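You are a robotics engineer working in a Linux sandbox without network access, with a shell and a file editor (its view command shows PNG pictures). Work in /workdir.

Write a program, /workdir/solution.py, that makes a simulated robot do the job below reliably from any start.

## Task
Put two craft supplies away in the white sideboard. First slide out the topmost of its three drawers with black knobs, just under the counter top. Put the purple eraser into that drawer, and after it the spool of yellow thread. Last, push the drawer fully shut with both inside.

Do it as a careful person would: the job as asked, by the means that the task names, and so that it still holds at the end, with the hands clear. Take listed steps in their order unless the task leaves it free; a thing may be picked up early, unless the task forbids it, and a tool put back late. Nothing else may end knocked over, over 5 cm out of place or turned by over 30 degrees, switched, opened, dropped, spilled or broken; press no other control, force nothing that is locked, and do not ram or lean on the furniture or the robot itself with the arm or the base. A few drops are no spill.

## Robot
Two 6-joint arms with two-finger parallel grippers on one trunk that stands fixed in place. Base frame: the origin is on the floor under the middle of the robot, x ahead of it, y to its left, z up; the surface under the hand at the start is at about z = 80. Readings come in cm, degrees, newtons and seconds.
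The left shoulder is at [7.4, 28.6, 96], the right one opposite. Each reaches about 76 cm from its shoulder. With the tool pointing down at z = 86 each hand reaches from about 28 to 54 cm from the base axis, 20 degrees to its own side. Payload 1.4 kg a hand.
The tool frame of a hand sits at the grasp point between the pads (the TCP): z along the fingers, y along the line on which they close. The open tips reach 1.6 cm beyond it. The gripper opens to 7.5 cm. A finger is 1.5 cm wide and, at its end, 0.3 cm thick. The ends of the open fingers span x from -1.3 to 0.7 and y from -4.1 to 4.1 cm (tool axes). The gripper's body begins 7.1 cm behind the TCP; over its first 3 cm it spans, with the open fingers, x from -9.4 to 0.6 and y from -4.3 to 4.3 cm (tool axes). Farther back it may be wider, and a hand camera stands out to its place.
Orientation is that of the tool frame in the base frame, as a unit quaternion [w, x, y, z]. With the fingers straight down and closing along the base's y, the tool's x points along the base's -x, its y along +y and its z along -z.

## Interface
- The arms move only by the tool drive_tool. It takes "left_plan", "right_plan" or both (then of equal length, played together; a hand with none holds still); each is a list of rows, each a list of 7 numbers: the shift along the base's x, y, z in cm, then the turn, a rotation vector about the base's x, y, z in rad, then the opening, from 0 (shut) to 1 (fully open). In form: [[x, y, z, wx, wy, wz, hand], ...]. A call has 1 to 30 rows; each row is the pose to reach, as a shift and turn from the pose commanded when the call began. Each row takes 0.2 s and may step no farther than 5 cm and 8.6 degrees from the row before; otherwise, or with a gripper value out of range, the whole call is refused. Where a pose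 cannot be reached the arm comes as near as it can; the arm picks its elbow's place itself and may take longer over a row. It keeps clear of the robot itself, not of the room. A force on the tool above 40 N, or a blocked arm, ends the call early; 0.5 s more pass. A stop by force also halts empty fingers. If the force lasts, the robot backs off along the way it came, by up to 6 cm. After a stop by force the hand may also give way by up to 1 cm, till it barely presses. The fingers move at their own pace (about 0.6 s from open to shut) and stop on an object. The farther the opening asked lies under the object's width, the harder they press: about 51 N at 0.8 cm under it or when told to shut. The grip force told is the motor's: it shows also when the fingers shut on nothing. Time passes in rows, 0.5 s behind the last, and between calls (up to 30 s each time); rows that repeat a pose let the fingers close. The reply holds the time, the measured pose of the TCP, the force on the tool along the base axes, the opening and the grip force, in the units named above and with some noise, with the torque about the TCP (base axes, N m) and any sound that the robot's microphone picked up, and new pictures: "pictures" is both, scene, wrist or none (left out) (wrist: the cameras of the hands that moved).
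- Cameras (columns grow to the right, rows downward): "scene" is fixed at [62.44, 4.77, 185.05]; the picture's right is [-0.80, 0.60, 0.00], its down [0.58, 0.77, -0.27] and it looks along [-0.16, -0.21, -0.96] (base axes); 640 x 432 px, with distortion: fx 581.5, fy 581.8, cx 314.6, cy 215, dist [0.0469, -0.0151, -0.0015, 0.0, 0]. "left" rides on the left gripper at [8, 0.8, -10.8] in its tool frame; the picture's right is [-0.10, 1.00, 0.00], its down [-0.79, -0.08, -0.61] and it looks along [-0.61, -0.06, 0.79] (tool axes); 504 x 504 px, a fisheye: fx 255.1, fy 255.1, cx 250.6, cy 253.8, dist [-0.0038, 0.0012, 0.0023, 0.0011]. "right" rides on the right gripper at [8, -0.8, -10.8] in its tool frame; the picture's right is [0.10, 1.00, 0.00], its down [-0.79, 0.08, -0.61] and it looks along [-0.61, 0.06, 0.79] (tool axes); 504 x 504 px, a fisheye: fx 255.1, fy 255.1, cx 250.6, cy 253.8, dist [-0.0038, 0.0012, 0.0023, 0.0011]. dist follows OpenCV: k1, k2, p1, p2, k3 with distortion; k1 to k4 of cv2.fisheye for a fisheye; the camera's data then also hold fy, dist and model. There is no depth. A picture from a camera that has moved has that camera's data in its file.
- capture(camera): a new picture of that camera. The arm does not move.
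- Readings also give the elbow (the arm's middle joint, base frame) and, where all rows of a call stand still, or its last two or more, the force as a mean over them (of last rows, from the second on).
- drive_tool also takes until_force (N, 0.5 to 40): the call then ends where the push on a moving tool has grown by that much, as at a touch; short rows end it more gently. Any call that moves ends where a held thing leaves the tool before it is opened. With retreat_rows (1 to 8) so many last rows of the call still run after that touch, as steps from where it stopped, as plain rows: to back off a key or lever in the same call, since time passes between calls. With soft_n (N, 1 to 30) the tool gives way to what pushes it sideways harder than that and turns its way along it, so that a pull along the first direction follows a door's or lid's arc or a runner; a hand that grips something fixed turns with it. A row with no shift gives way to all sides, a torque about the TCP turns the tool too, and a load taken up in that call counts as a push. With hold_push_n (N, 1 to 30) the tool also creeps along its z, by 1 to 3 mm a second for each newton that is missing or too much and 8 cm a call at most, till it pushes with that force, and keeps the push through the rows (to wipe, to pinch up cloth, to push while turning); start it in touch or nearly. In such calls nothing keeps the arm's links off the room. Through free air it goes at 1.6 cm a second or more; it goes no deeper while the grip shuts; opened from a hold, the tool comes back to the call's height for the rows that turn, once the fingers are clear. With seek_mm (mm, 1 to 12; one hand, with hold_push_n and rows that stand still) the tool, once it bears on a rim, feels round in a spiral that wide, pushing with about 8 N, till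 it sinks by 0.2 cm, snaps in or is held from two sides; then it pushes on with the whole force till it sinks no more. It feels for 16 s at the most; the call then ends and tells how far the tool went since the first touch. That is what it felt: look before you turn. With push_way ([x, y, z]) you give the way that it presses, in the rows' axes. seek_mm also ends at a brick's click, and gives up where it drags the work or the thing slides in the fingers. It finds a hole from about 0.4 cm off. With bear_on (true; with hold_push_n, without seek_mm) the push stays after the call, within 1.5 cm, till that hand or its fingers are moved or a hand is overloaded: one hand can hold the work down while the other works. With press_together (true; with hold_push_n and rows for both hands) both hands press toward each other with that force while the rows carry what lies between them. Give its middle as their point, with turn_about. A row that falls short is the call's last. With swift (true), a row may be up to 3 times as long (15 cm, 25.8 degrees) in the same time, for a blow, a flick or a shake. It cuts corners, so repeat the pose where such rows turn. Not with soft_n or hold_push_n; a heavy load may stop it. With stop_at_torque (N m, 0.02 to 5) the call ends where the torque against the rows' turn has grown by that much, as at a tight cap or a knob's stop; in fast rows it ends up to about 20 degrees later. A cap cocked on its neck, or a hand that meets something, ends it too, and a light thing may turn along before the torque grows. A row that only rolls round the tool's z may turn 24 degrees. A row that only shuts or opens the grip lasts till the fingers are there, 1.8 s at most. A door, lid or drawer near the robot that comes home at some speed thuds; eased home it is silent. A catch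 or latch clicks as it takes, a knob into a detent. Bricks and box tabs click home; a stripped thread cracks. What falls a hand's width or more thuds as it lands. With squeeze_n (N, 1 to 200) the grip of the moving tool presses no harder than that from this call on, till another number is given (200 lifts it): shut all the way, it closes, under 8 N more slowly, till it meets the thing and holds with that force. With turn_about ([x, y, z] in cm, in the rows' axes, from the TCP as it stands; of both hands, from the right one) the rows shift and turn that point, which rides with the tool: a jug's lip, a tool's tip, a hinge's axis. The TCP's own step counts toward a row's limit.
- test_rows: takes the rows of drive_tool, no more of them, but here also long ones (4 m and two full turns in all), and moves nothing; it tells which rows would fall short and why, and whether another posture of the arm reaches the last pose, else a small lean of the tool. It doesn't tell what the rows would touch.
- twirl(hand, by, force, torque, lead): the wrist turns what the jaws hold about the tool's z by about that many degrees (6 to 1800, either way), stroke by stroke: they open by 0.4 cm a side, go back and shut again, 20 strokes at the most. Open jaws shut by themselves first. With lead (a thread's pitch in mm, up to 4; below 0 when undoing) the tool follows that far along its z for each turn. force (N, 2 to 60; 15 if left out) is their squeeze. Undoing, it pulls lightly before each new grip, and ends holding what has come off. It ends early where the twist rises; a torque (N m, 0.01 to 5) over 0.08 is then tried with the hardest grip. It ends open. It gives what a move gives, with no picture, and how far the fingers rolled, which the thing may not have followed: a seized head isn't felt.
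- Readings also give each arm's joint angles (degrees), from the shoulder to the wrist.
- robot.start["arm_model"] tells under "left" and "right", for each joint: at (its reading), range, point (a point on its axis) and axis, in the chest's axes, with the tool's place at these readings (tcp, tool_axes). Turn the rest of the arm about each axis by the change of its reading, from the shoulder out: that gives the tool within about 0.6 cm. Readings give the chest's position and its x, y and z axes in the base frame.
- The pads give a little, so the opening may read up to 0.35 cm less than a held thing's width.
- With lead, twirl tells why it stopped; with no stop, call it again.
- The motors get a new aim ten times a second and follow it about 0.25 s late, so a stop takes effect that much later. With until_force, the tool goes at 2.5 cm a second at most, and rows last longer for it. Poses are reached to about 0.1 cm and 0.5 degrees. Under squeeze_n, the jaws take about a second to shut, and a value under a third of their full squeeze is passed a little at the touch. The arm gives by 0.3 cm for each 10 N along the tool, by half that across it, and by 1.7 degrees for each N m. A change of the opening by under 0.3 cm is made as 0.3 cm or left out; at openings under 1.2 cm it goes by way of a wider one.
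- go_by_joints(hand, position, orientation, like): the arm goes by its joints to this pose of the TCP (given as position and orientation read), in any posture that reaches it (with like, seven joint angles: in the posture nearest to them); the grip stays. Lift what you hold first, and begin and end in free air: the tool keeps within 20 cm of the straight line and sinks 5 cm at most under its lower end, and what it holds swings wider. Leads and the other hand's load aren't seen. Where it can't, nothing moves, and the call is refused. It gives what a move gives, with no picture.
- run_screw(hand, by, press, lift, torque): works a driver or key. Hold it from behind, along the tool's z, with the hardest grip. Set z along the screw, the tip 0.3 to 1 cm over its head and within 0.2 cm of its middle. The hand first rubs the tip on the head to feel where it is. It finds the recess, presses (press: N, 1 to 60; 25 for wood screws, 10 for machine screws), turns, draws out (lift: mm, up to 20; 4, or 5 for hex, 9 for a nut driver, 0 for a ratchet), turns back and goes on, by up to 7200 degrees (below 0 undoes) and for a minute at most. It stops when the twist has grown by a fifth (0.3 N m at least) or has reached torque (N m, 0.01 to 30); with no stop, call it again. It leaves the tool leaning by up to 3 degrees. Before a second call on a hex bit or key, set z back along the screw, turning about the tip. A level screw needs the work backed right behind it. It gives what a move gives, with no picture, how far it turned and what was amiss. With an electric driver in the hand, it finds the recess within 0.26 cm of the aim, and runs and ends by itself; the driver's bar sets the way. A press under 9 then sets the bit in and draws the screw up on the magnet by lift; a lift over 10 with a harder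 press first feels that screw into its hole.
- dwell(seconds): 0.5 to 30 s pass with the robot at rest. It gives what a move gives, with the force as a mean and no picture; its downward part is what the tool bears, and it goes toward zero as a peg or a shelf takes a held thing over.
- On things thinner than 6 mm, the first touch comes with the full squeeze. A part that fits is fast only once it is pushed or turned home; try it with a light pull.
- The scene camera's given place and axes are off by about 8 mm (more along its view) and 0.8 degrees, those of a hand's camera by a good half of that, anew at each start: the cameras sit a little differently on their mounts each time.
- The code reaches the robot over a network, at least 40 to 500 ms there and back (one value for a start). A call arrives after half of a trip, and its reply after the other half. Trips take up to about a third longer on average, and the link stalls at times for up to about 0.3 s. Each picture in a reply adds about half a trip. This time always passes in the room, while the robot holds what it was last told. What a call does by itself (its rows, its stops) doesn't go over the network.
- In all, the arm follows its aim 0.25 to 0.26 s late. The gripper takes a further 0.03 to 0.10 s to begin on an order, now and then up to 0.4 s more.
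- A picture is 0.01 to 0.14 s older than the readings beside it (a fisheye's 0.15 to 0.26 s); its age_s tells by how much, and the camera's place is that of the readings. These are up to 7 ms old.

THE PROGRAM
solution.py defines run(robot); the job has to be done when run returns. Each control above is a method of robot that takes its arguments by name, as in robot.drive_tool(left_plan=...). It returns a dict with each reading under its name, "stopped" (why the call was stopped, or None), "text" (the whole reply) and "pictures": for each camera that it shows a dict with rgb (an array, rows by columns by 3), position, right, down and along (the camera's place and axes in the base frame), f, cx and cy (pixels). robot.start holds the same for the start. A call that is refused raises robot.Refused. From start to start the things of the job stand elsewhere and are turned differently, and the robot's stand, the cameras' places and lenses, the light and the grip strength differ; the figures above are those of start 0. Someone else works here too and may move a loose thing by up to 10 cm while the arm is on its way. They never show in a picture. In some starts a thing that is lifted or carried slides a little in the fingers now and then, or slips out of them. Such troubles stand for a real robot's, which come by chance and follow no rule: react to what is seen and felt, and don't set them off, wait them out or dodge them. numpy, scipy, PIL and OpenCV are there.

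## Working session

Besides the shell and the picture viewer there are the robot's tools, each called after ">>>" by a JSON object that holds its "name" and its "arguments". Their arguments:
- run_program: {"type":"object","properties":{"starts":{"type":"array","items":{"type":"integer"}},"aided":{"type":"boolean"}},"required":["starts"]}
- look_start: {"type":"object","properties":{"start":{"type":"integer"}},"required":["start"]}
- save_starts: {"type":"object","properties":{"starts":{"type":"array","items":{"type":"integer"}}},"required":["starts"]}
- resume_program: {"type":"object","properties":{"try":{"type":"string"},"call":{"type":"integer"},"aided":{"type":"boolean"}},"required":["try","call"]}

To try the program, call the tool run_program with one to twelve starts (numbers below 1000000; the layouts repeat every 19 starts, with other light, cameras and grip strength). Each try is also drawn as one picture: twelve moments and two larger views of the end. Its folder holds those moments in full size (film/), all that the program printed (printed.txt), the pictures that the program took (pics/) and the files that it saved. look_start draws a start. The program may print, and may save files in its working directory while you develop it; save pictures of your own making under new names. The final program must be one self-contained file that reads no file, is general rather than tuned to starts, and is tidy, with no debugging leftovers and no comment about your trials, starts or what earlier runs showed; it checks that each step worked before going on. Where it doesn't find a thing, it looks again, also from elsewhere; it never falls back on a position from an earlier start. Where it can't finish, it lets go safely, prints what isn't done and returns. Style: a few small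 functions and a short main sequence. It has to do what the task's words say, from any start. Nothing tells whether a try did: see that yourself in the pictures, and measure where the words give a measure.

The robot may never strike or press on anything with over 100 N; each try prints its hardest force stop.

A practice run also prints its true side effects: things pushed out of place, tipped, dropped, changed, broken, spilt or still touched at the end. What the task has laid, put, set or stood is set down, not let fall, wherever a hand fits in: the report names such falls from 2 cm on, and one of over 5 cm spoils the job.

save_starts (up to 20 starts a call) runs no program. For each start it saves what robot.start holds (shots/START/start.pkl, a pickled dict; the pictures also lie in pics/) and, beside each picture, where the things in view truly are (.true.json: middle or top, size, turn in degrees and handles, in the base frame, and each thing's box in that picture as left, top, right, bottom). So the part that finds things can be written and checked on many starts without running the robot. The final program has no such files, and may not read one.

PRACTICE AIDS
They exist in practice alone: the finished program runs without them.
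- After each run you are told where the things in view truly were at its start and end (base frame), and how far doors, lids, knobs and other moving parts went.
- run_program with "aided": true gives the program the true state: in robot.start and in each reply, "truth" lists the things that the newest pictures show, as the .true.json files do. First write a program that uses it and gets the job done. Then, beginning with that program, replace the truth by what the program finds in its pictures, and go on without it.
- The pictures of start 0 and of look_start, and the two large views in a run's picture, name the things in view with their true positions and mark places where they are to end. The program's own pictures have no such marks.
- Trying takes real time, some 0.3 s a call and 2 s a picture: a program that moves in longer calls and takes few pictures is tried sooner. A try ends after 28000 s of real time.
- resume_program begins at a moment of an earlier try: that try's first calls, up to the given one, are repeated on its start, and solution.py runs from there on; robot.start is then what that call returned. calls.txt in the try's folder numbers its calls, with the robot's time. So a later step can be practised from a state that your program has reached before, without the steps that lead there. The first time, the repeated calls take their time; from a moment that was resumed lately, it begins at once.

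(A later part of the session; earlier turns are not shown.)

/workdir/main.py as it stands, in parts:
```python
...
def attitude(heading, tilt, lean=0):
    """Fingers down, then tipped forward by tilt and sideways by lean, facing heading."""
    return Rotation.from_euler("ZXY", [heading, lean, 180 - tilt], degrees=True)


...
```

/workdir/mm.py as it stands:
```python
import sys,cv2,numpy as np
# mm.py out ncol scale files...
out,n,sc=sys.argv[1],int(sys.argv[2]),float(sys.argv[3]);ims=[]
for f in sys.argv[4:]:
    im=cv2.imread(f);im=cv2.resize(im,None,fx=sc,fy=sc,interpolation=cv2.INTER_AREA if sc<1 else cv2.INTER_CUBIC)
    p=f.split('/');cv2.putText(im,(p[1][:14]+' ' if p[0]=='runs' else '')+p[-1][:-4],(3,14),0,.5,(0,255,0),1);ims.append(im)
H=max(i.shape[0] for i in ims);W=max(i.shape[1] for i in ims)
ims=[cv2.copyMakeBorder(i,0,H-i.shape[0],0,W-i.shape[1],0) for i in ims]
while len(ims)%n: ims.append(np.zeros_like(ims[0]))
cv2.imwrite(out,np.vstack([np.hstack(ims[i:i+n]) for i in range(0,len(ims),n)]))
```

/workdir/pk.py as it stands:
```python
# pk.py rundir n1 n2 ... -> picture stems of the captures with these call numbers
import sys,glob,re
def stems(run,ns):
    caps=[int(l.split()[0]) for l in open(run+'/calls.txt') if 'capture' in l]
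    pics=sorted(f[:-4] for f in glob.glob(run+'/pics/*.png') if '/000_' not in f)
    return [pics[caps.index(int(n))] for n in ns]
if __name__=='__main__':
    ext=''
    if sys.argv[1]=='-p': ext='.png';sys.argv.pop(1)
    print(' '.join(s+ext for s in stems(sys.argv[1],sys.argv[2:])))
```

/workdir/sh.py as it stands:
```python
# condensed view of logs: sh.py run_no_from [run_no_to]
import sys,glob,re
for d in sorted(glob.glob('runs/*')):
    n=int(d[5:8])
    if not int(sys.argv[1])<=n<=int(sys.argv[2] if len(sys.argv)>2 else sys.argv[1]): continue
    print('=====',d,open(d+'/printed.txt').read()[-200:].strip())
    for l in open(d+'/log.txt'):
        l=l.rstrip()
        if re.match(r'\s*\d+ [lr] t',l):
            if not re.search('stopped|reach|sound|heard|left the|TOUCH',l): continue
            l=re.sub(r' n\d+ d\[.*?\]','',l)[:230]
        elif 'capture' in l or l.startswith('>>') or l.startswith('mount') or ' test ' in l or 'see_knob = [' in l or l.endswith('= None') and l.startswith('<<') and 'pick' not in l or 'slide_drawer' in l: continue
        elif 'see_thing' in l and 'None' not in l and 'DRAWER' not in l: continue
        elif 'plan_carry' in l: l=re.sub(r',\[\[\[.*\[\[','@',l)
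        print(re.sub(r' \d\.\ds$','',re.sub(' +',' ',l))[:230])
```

```bash
cd /workdir && python3 sh.py 12; grep -v " test " runs/012_start1/log.txt | cut -c1-200
```

```text
===== runs/012_start1 Not done: the left arm was stopped: stopped in row 2 (left hand): the force on the tool passed its limit at 62 N (the readings are from after the stop); the commanded pose is now the measured one
 see_sideboard = B([ 51.78 -15.45 66. ] h[ 51.78 -15.45 66. ] y138.0 p0.00)
 plan_pull = [left,R(h-42 t56 l-20),23] 27.6s
 57 l t36.0 -> [47.75, -14.76, 68.48] F[2.6, -1.6, -0.8] op7.49/0 stopped in row 2 (left hand): the force on the tool passed its limit at 62 N (the readings are from after the stop); the commanded pose is now the mea
===== runs/012_start4 
 see_sideboard = B([ 49.21 -30.71 66. ] h[ 49.21 -30.71 66. ] y133.3 p0.00)
 plan_pull = [right,R(h-47 t56 l0),25]
<< open_drawer = [right,R(h-47 t56 l0)]
 plan_carry = [R(h49 t27 l0)@ 44.31 -23.66 59.34],R(h45 t27 l0)]]]
 lower [ 49.49 -40.28 79.51] from [ 49.33 -40.27 82.37] z: 82.15 81.91 81.63 81.53 81.51 81.48 to [ 49.71 -40.28 81.48] = True op 5.98
 ease_off from [ 49.71 -40.28 81.48] z: 81.48 81.48 81.49 81.50 81.50 81.54 81.53 81.55 81.69 to [ 48.71 -39.8 81.69] = None op 5.98
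<< pick_up = P([ 49.69 -40.05 78.77] y48 w2.2)
 lower [ 44.31 -23.66 55.34] from [ 44.21 -23.72 63.41] z: 63.03 62.66 62.42 62.11 61.83 61.48 61.27 60.88 60.59 60.34 60.04 59.76 59.41 59.13 59.01 59.00 59.00 to [ 45.16 -23.55 59. ] = True op 2.08
 see_thing eraser = P([ 45.4 -22.5 55.67] y47 w2.2 DRAWER)
 see_thing spool = None
 see_thing eraser = P([ 45.92 -21.16 56.87] y44 w2.2 DRAWER)
 plan_carry = [R(h-8 t27 l0)@ 49.92 -17.96 59.34],R(h45 t27 l0)]]]
 lower [ 60.59 -36.21 81.62] from [ 60.9 -36.36 82.96] z: 82.75 82.30 82.29 81.69 81.54 to [ 60.73 -36.31 81.54] = False op 5.98
<< pick_up = P([ 60.89 -36.25 78.88] y-4 w2.7r)
 lower [ 49.92 -17.96 55.34] from [ 49.88 -17.75 63.63] z: 63.36 63.06 62.72 62.51 62.17 61.85 61.57 61.25 60.91 60.66 60.33 60.05 59.72 59.45 59.18 59.14 59.14 59.12 to [ 50.27 -17.68 59.12] = True op 2.5
 see_thing spool = P([ 49.89 -17.62 56.35] y50 w2.7r DRAWER)
 see_thing eraser = P([ 44.79 -22.54 56.19] y47 w2.2 DRAWER)
152 r t153.1 -> [50.25, -28.91, 64.62] F[-2.6, 0.0, 2.4] op3.36/53 {'until_force': 14} TOUCH heard: click
===== runs/012_start5 
 see_sideboard = B([61.91 -3.88 66. ] h[61.91 -3.88 66. ] y136.2 p0.00)
 plan_pull = [left,R(h-44 t60 l0),26]
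<< open_drawer = [left,R(h-44 t60 l0)]
 plan_carry = [R(h38 t39 l0)@55.04 3.47 59.28],R(h44 t39 l0)]]]
 lower [ 63.55 -17.7 80.76] from [ 64. -17.68 84.32] z: 83.71 83.34 83.16 82.88 82.52 82.49 82.46 82.44 to [ 64.15 -17.63 82.44] = True op 6.0
 ease_off from [ 64.15 -17.63 82.44] z: 82.45 82.47 82.50 82.50 82.54 82.52 82.56 82.61 to [ 63.33 -17.68 82.61] = None op 6.0
<< pick_up = P([ 63.85 -17.48 80.08] y36 w2.2)
 lower [55.04 3.47 55.28] from [55.22 3.54 62.69] z: 62.49 62.12 61.87 61.52 61.30 61.29 61.17 61.16 to [56.34 2.96 61.16] = True op 2.12
 see_thing eraser = P([55.48 6.22 57.87] y41 w2.2 DRAWER)
 see_thing spool = None
 see_thing eraser = P([53.66 2.54 57.1 ] y41 w2.2 DRAWER)
 plan_carry = [R(h15 t27 l0)@52.2 0.76 59.34],R(h44 t27 l0)]]]
 lower [ 57.88 -15.73 82.58] from [ 58.41 -15.59 83.93] z: 83.17 82.90 82.40 to [ 58.07 -15.66 82.4 ] = False op 6.0
<< pick_up = P([ 58.17 -15.65 79.83] y20 w2.7r)
 lower [52.2 0.76 55.34] from [51.98 0.7 63.06] z: 62.89 62.56 62.28 62.02 61.77 61.50 61.12 60.86 60.52 60.28 60.25 60.19 60.19 to [52.9 1.41 60.19] = True op 2.4
 see_thing spool = P([53.52 0.83 57.52] y43 w2.7r DRAWER)
 see_thing eraser = None
120 l t158.1 -> [59.18, -3.28, 65.75] F[-1.0, 0.2, 1.1] op3.38/60 {'until_force': 14} TOUCH
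135 l t177.6 -> [60.32, -4.48, 65.71] F[-1.8, 0.6, 0.8] op3.35/60 {'until_force': 22} TOUCH heard: click
mount right [0. 0. 0. 0. 0. 0.]
  1 r t1.2 n2 d[0. 0. 0.] -> [33.23, -31.43, 99.82] F[-0.8, 1.0, -0.4] op7.49/0  
  2 r t3.2 n5 d[ -8.23 -10.57   0.18] -> [25.09, -42.06, 99.86] F[4.0, 0.2, 0.9] op7.49/0  
  4 l t5.7 n6 d[ 7.81 12.83 -0.88] -> [34.91, 16.44, 95.93] F[2.2, -1.5, 1.3] op7.49/0  
  5 capture left er[48.0, -24.3, 80.6]y91.0 th[61.4, -30.6, 82.2]y176.0
   see_sideboard = B([ 51.78 -15.45  66.  ] h[ 51.78 -15.45  66.  ] y138.0 p0.00) 0.2s
>> open_drawer B([ 51.78 -15.45  66.  ] h[ 51.78 -15.45  66.  ] y138.0 p0.00) [left,right]
   plan_pull = [left,R(h-42 t56 l-20),23] 27.6s
>> grip_knob left B([ 51.78 -15.45  66.  ] h[ 51.78 -15.45  66.  ] y138.0 p0.00) R(h-42 t56 l-20)
 52 l t29.4 n8 d[  9.44 -25.19  -3.93] -> [44.31, -8.5, 92.76] F[-4.3, 4.9, -2.0] op7.49/0  
 53 l t31.5 n6 d[  0.04  -0.25 -19.76] -> [44.58, -9.29, 72.76] F[0.4, -0.6, 0.5] op7.49/0  
 54 capture left er[48.0, -24.3, 80.6]y91.0 th[61.4, -30.6, 82.2]y176.0
   see_knob = [ 49.17 -16.13  68.1 ] 0.2s
 55 l t33.8 n3 d[ 2.36 -4.84 -3.66] -> [47.08, -14.03, 69.38] F[-3.8, 3.4, 3.4] op7.49/0  
 56 capture left er[48.0, -24.3, 80.6]y91.0 th[61.4, -30.6, 82.2]y176.0
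   see_knob = [ 48.52 -15.85  67.88] 0.2s
 57 l t36.0 n2 d[ 1.29 -1.68 -1.5 ] -> [47.75, -14.76, 68.48] F[2.6, -1.6, -0.8] op7.49/0  stopped in row 2 (left hand): the force on the tool passed its limit at 62 N (the readings are from after the
```

View /workdir/runs/012_start5/film.png

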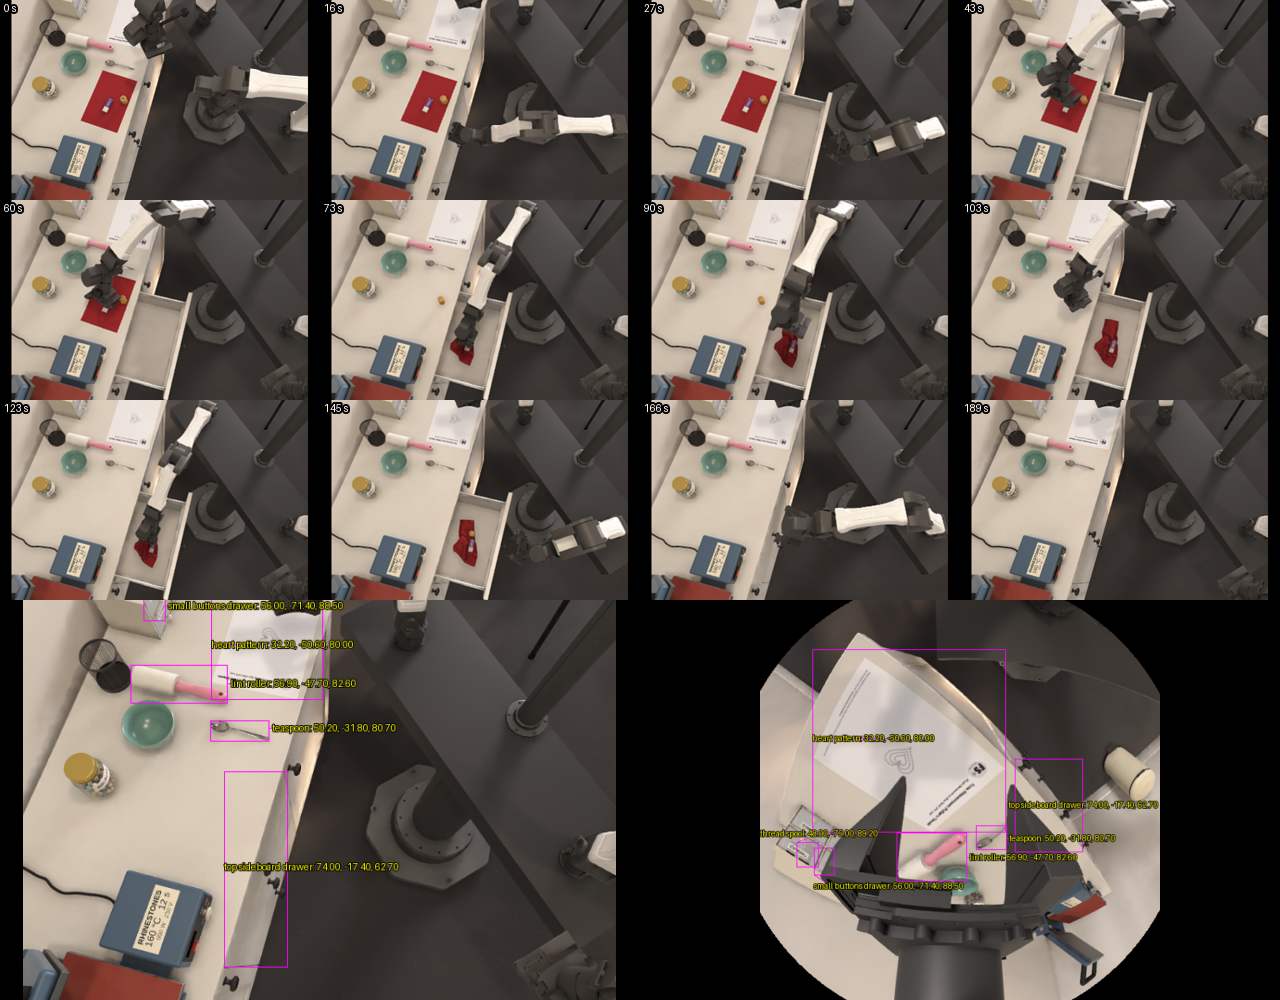

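```bash
cd /workdir && grep -n "capture" runs/012_start5/log.txt | sed -n 5,12p | cut -c1-100; ls runs/012_start1/film; python3 mm.py tmp/a.png 3 1 $(python3 pk.py -p runs/012_start1 54 56) runs/012_start1/film/$(ls runs/012_start1/film | tail -3 | head -1)  $(ls runs/012_start5/pics/*right.png | sed -n 5,7p)
```

```text
26: 18 capture left er[63.6, -17.5, 80.6]y35.0 th[56.4, -15.7, 82.2]y121.0
37: 26 capture right er[63.6, -17.5, 80.6]y35.0 th[56.4, -15.7, 82.2]y121.0
43: 29 capture right er[63.6, -17.5, 80.6]y35.0 th[56.4, -15.7, 82.2]y121.0
46: 31 capture right er[63.6, -17.5, 80.6]y35.0 th[56.4, -15.7, 82.2]y121.0
49: 33 capture right er[63.6, -17.5, 80.6]y35.0 th[56.4, -15.7, 82.2]y121.0
55: 52 capture right er[65.2, -18.5, 80.9]y34.0 th[57.6, -16.3, 82.1]y126.0
63: 65 capture right er[56.7, 3.5, 58.5]y43.0 th[57.4, -16.1, 82.1]y129.0
68: 69 capture right er[54.7, 5.2, 58.2]y41.0 th[57.4, -16.1, 82.1]y129.0
00_0s.png
01_6s.png
02_6s.png
03_11s.png
04_16s.png
05_16s.png
06_22s.png
07_22s.png
08_27s.png
09_32s.png
10_32s.png
11_36s.png
```

View /workdir/tmp/a.png

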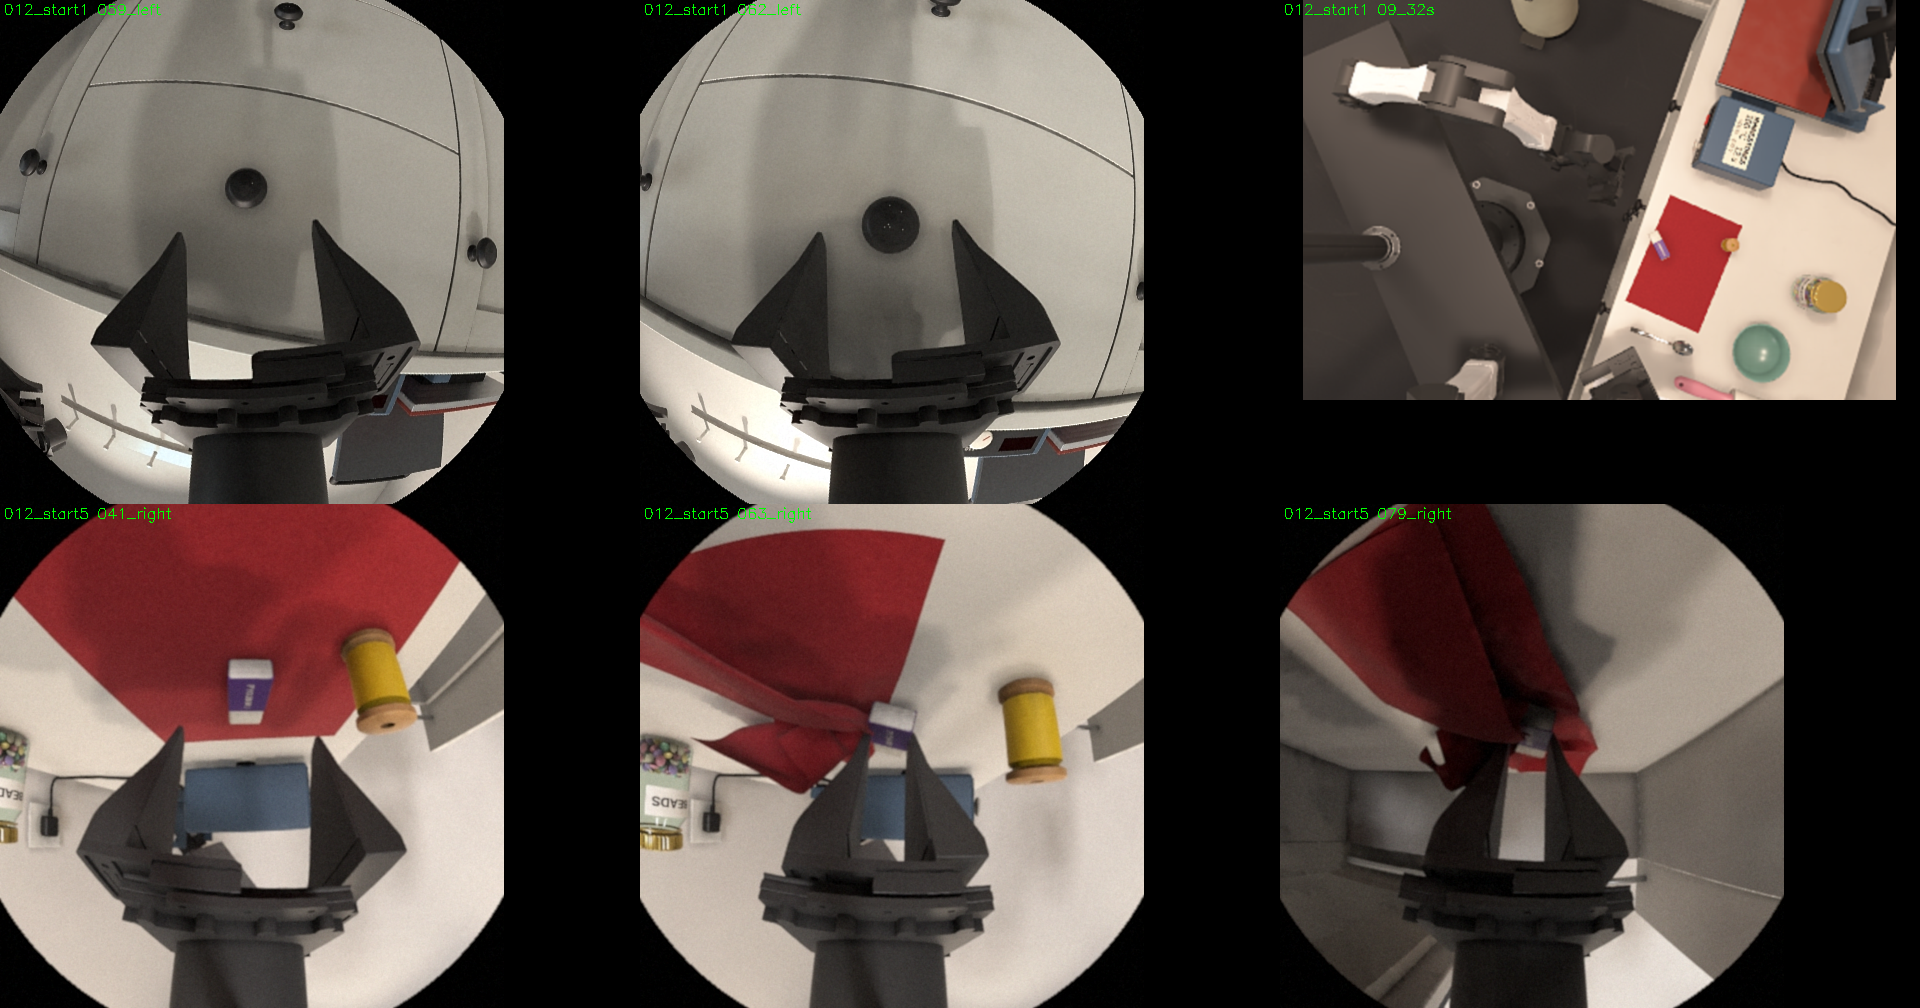

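View /workdir/runs/012_start1/film.png

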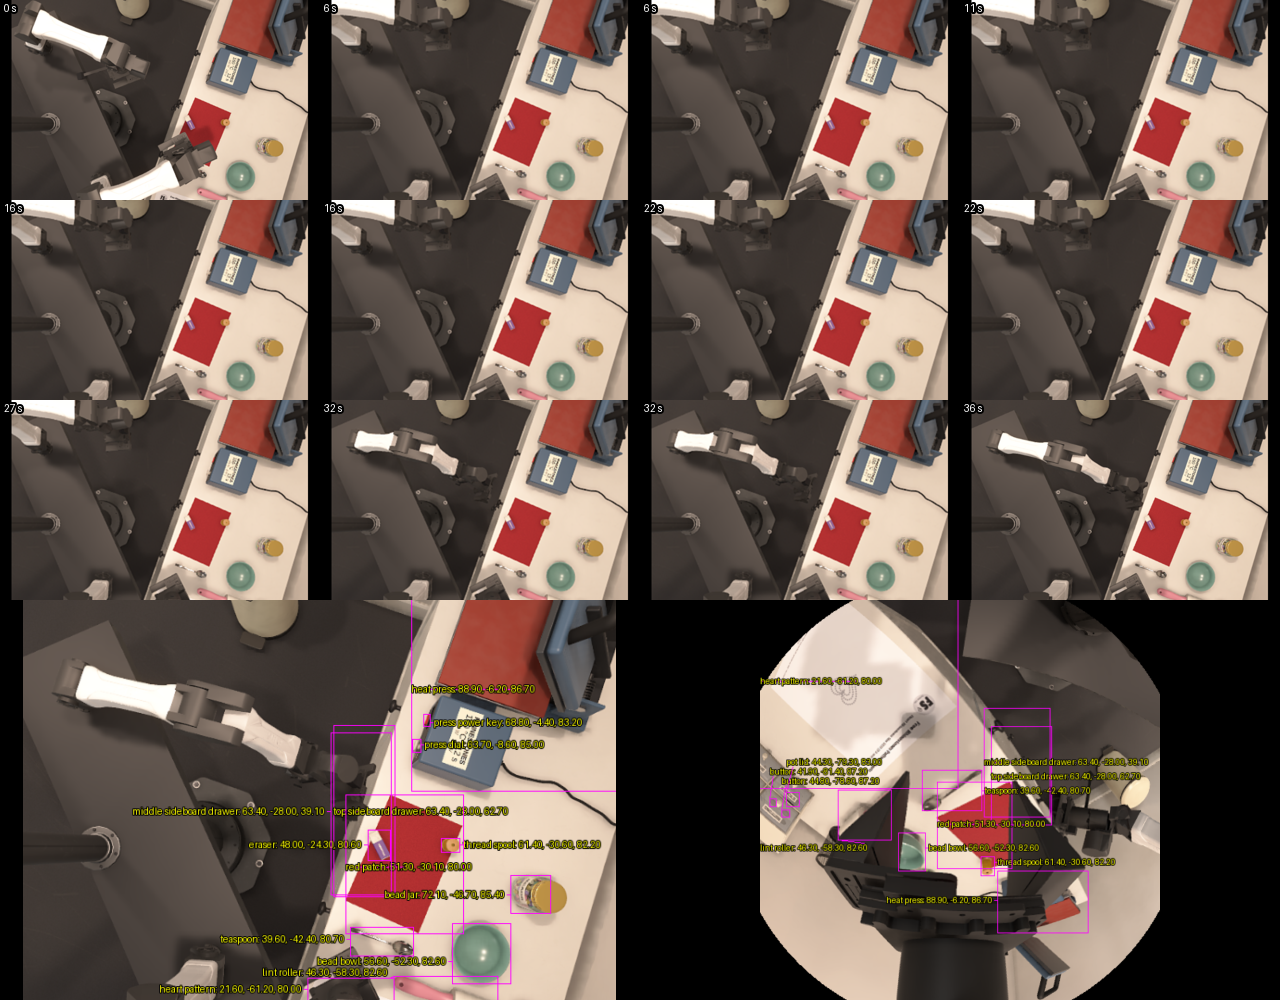

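```bash
cd /workdir && cat > t2.py <<'E'
import numpy as np,main as M,kin,pickle,itertools
from scipy.spatial.transform import Rotation as Rot
np.set_printoptions(precision=1,suppress=True,linewidth=200)
n=np.array([-.7071,.7071,0])
for K,hand in (([49.4,-28.1,66],'right'),([49.4,-14,67],'left'),([52.9,-17.5,67],'left'),([56.4,-6.9,67],'left'),([60,-3.4,67],'left')):
  for rho in (0,20,-20):
    out=[]
    for tilt in (70,65,60,55,50,45):
        R=(Rot.from_rotvec(n*rho,degrees=True)*M.attitude(-45,tilt)).as_matrix();q=None;ok=[]
        for d in range(-4,38,2):
            q1,c=kin.ik(hand,K+n*d,R,q0=q,tries=1 if ok else 2)
            if c<.1: ok.append(d);q=q1
            elif ok: break
        out.append(f'{tilt}:{ok[0]}..{ok[-1]}' if ok else f'{tilt}:-')
    print(K,hand,rho,out,q)
E
time python3 t2.py; grep -h " test " runs/012_start4/log.txt runs/012_start1/log.txt | cut -c1-140 | awk 'NR%7==1'
```

```text
[49.4, -28.1, 66] right 0 ['70:-4..20', '65:-4..22', '60:-4..24', '55:-4..28', '50:-4..30', '45:-4..32'] [ 64.4  57.7   0.  107.6  33.  131.8 116.5]
[49.4, -28.1, 66] right 20 ['70:-4..22', '65:-4..26', '60:-4..28', '55:-4..32', '50:-4..34', '45:-4..36'] [ 67.4  72.1   0.   77.9  66.6 124.2 115.6]
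[49.4, -28.1, 66] right -20 ['70:-4..20', '65:-4..22', '60:-4..24', '55:-4..26', '50:-4..28', '45:-4..30'] [ 64.   52.7   0.  128.4  -0.9 138.4 117.5]
[49.4, -14, 67] left 0 ['70:-4..14', '65:-4..18', '60:-4..22', '55:-4..26', '50:-4..30', '45:-4..34'] [ 46.3  57.8   0.  160.3 -83.1  90.9   0.9]
[49.4, -14, 67] left 20 ['70:-4..14', '65:-4..18', '60:-4..22', '55:-4..26', '50:-4..32', '45:-4..36'] [ 29.8  62.6   0.  161.4 -87.   65.2   3. ]
[49.4, -14, 67] left -20 ['70:-4..14', '65:-4..18', '60:-4..22', '55:-4..28', '50:-4..32', '45:-4..36'] [ 62.8  61.6   0.  161.  -84.7 116.5  -0.9]
[52.9, -17.5, 67] left 0 ['70:-4..20', '65:-4..24', '60:-2..28', '55:-2..32', '50:0..36', '45:0..36'] [ 46.1  54.2   0.  154.6 -73.8  90.8   0.8]
[52.9, -17.5, 67] left 20 ['70:-4..20', '65:-4..24', '60:-2..28', '55:-2..32', '50:0..36', '45:2..36'] [ 33.1  56.3   0.  152.4 -72.7  67.5   5.6]
[52.9, -17.5, 67] left -20 ['70:-4..20', '65:-4..24', '60:-2..28', '55:-2..32', '50:0..36', '45:2..36'] [ 59.   55.9   0.  152.  -71.3 113.9  -4. ]
[56.4, -6.9, 67] left 0 ['70:-4..16', '65:-4..20', '60:-4..26', '55:-4..30', '50:-4..36', '45:-4..36'] [ 15.8  55.4   0.  159.3 -75.9  69.8 -21.6]
[56.4, -6.9, 67] left 20 ['70:-4..18', '65:-4..24', '60:-4..32', '55:-4..36', '50:-4..36', '45:-2..36'] [  4.4  51.9   0.  150.9 -52.5  49.9 -21.2]
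[56.4, -6.9, 67] left -20 ['70:-4..14', '65:-4..18', '60:-4..22', '55:-4..26', '50:-4..30', '45:-4..34'] [ 31.8  61.6   0.  158.3 -88.   94.3 -23.4]
[60, -3.4, 67] left 0 ['70:-4..20', '65:-4..26', '60:-4..32', '55:-4..36', '50:-4..36', '45:-2..36'] [  4.7  51.2   0.  153.  -61.5  62.8 -31. ]
[60, -3.4, 67] left 20 ['70:-4..24', '65:-4..36', '60:-4..36', '55:-4..36', '50:-2..36', '45:0..36'] [ -3.9  50.    0.  141.6 -34.6  46.2 -31.2]
[60, -3.4, 67] left -20 ['70:-4..16', '65:-4..20', '60:-4..24', '55:-4..28', '50:-4..32', '45:-4..36'] [ 16.1  61.6   0.  158.3 -87.8  82.5 -34. ]
  6 test right hand would fall short: row 14, 15, 16, 17, 18, 19, 20 (row 14: joint 6 at its end (1 is at the shoulder); short by 3.6 cm and
 13 test right hand would fall short: row 18, 19, 20 (row 18: the arm would meet the robot's body; short by 3.0 cm and 6.0 degrees; another 
 20 test right hand would fall short: row 18, 19, 20 (row 18: the arm would meet the robot's body; short by 1.8 cm and 4.0 degrees; another 
 10 test left hand would fall short: row 14, 15, 16, 17, 18, 19, 20 (row 14: the arm would meet the robot's body; short by 9.5 cm and 0.0 de
 17 test right hand would fall short: row 14, 15, 16, 17, 18, 19, 20 (row 14: joint 4 at its end (1 is at the shoulder); short by 5.6 cm and
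 24 test left hand would fall short: row 14, 15, 16, 17, 18, 19, 20 (row 14: the arm would meet the robot's body; short by 6.6 cm and 0.0 de
 31 test right hand would fall short: row 14, 15, 16, 17, 18, 19, 20 (row 14: joint 4 at its end (1 is at the shoulder); short by 2.5 cm and
 38 test left hand would fall short: row 14, 15, 16, 17, 18, 19 (row 14: the arm would meet the robot's body; short by 4.5 cm and 0.0 degree
 45 test right hand would fall short: row 14, 15, 16, 17, 18, 19, 20 (row 14: joint 4 at its end (1 is at the shoulder); short by 0.8 cm and
real	0m15.133s
user	0m15.077s
sys	0m0.092s
```

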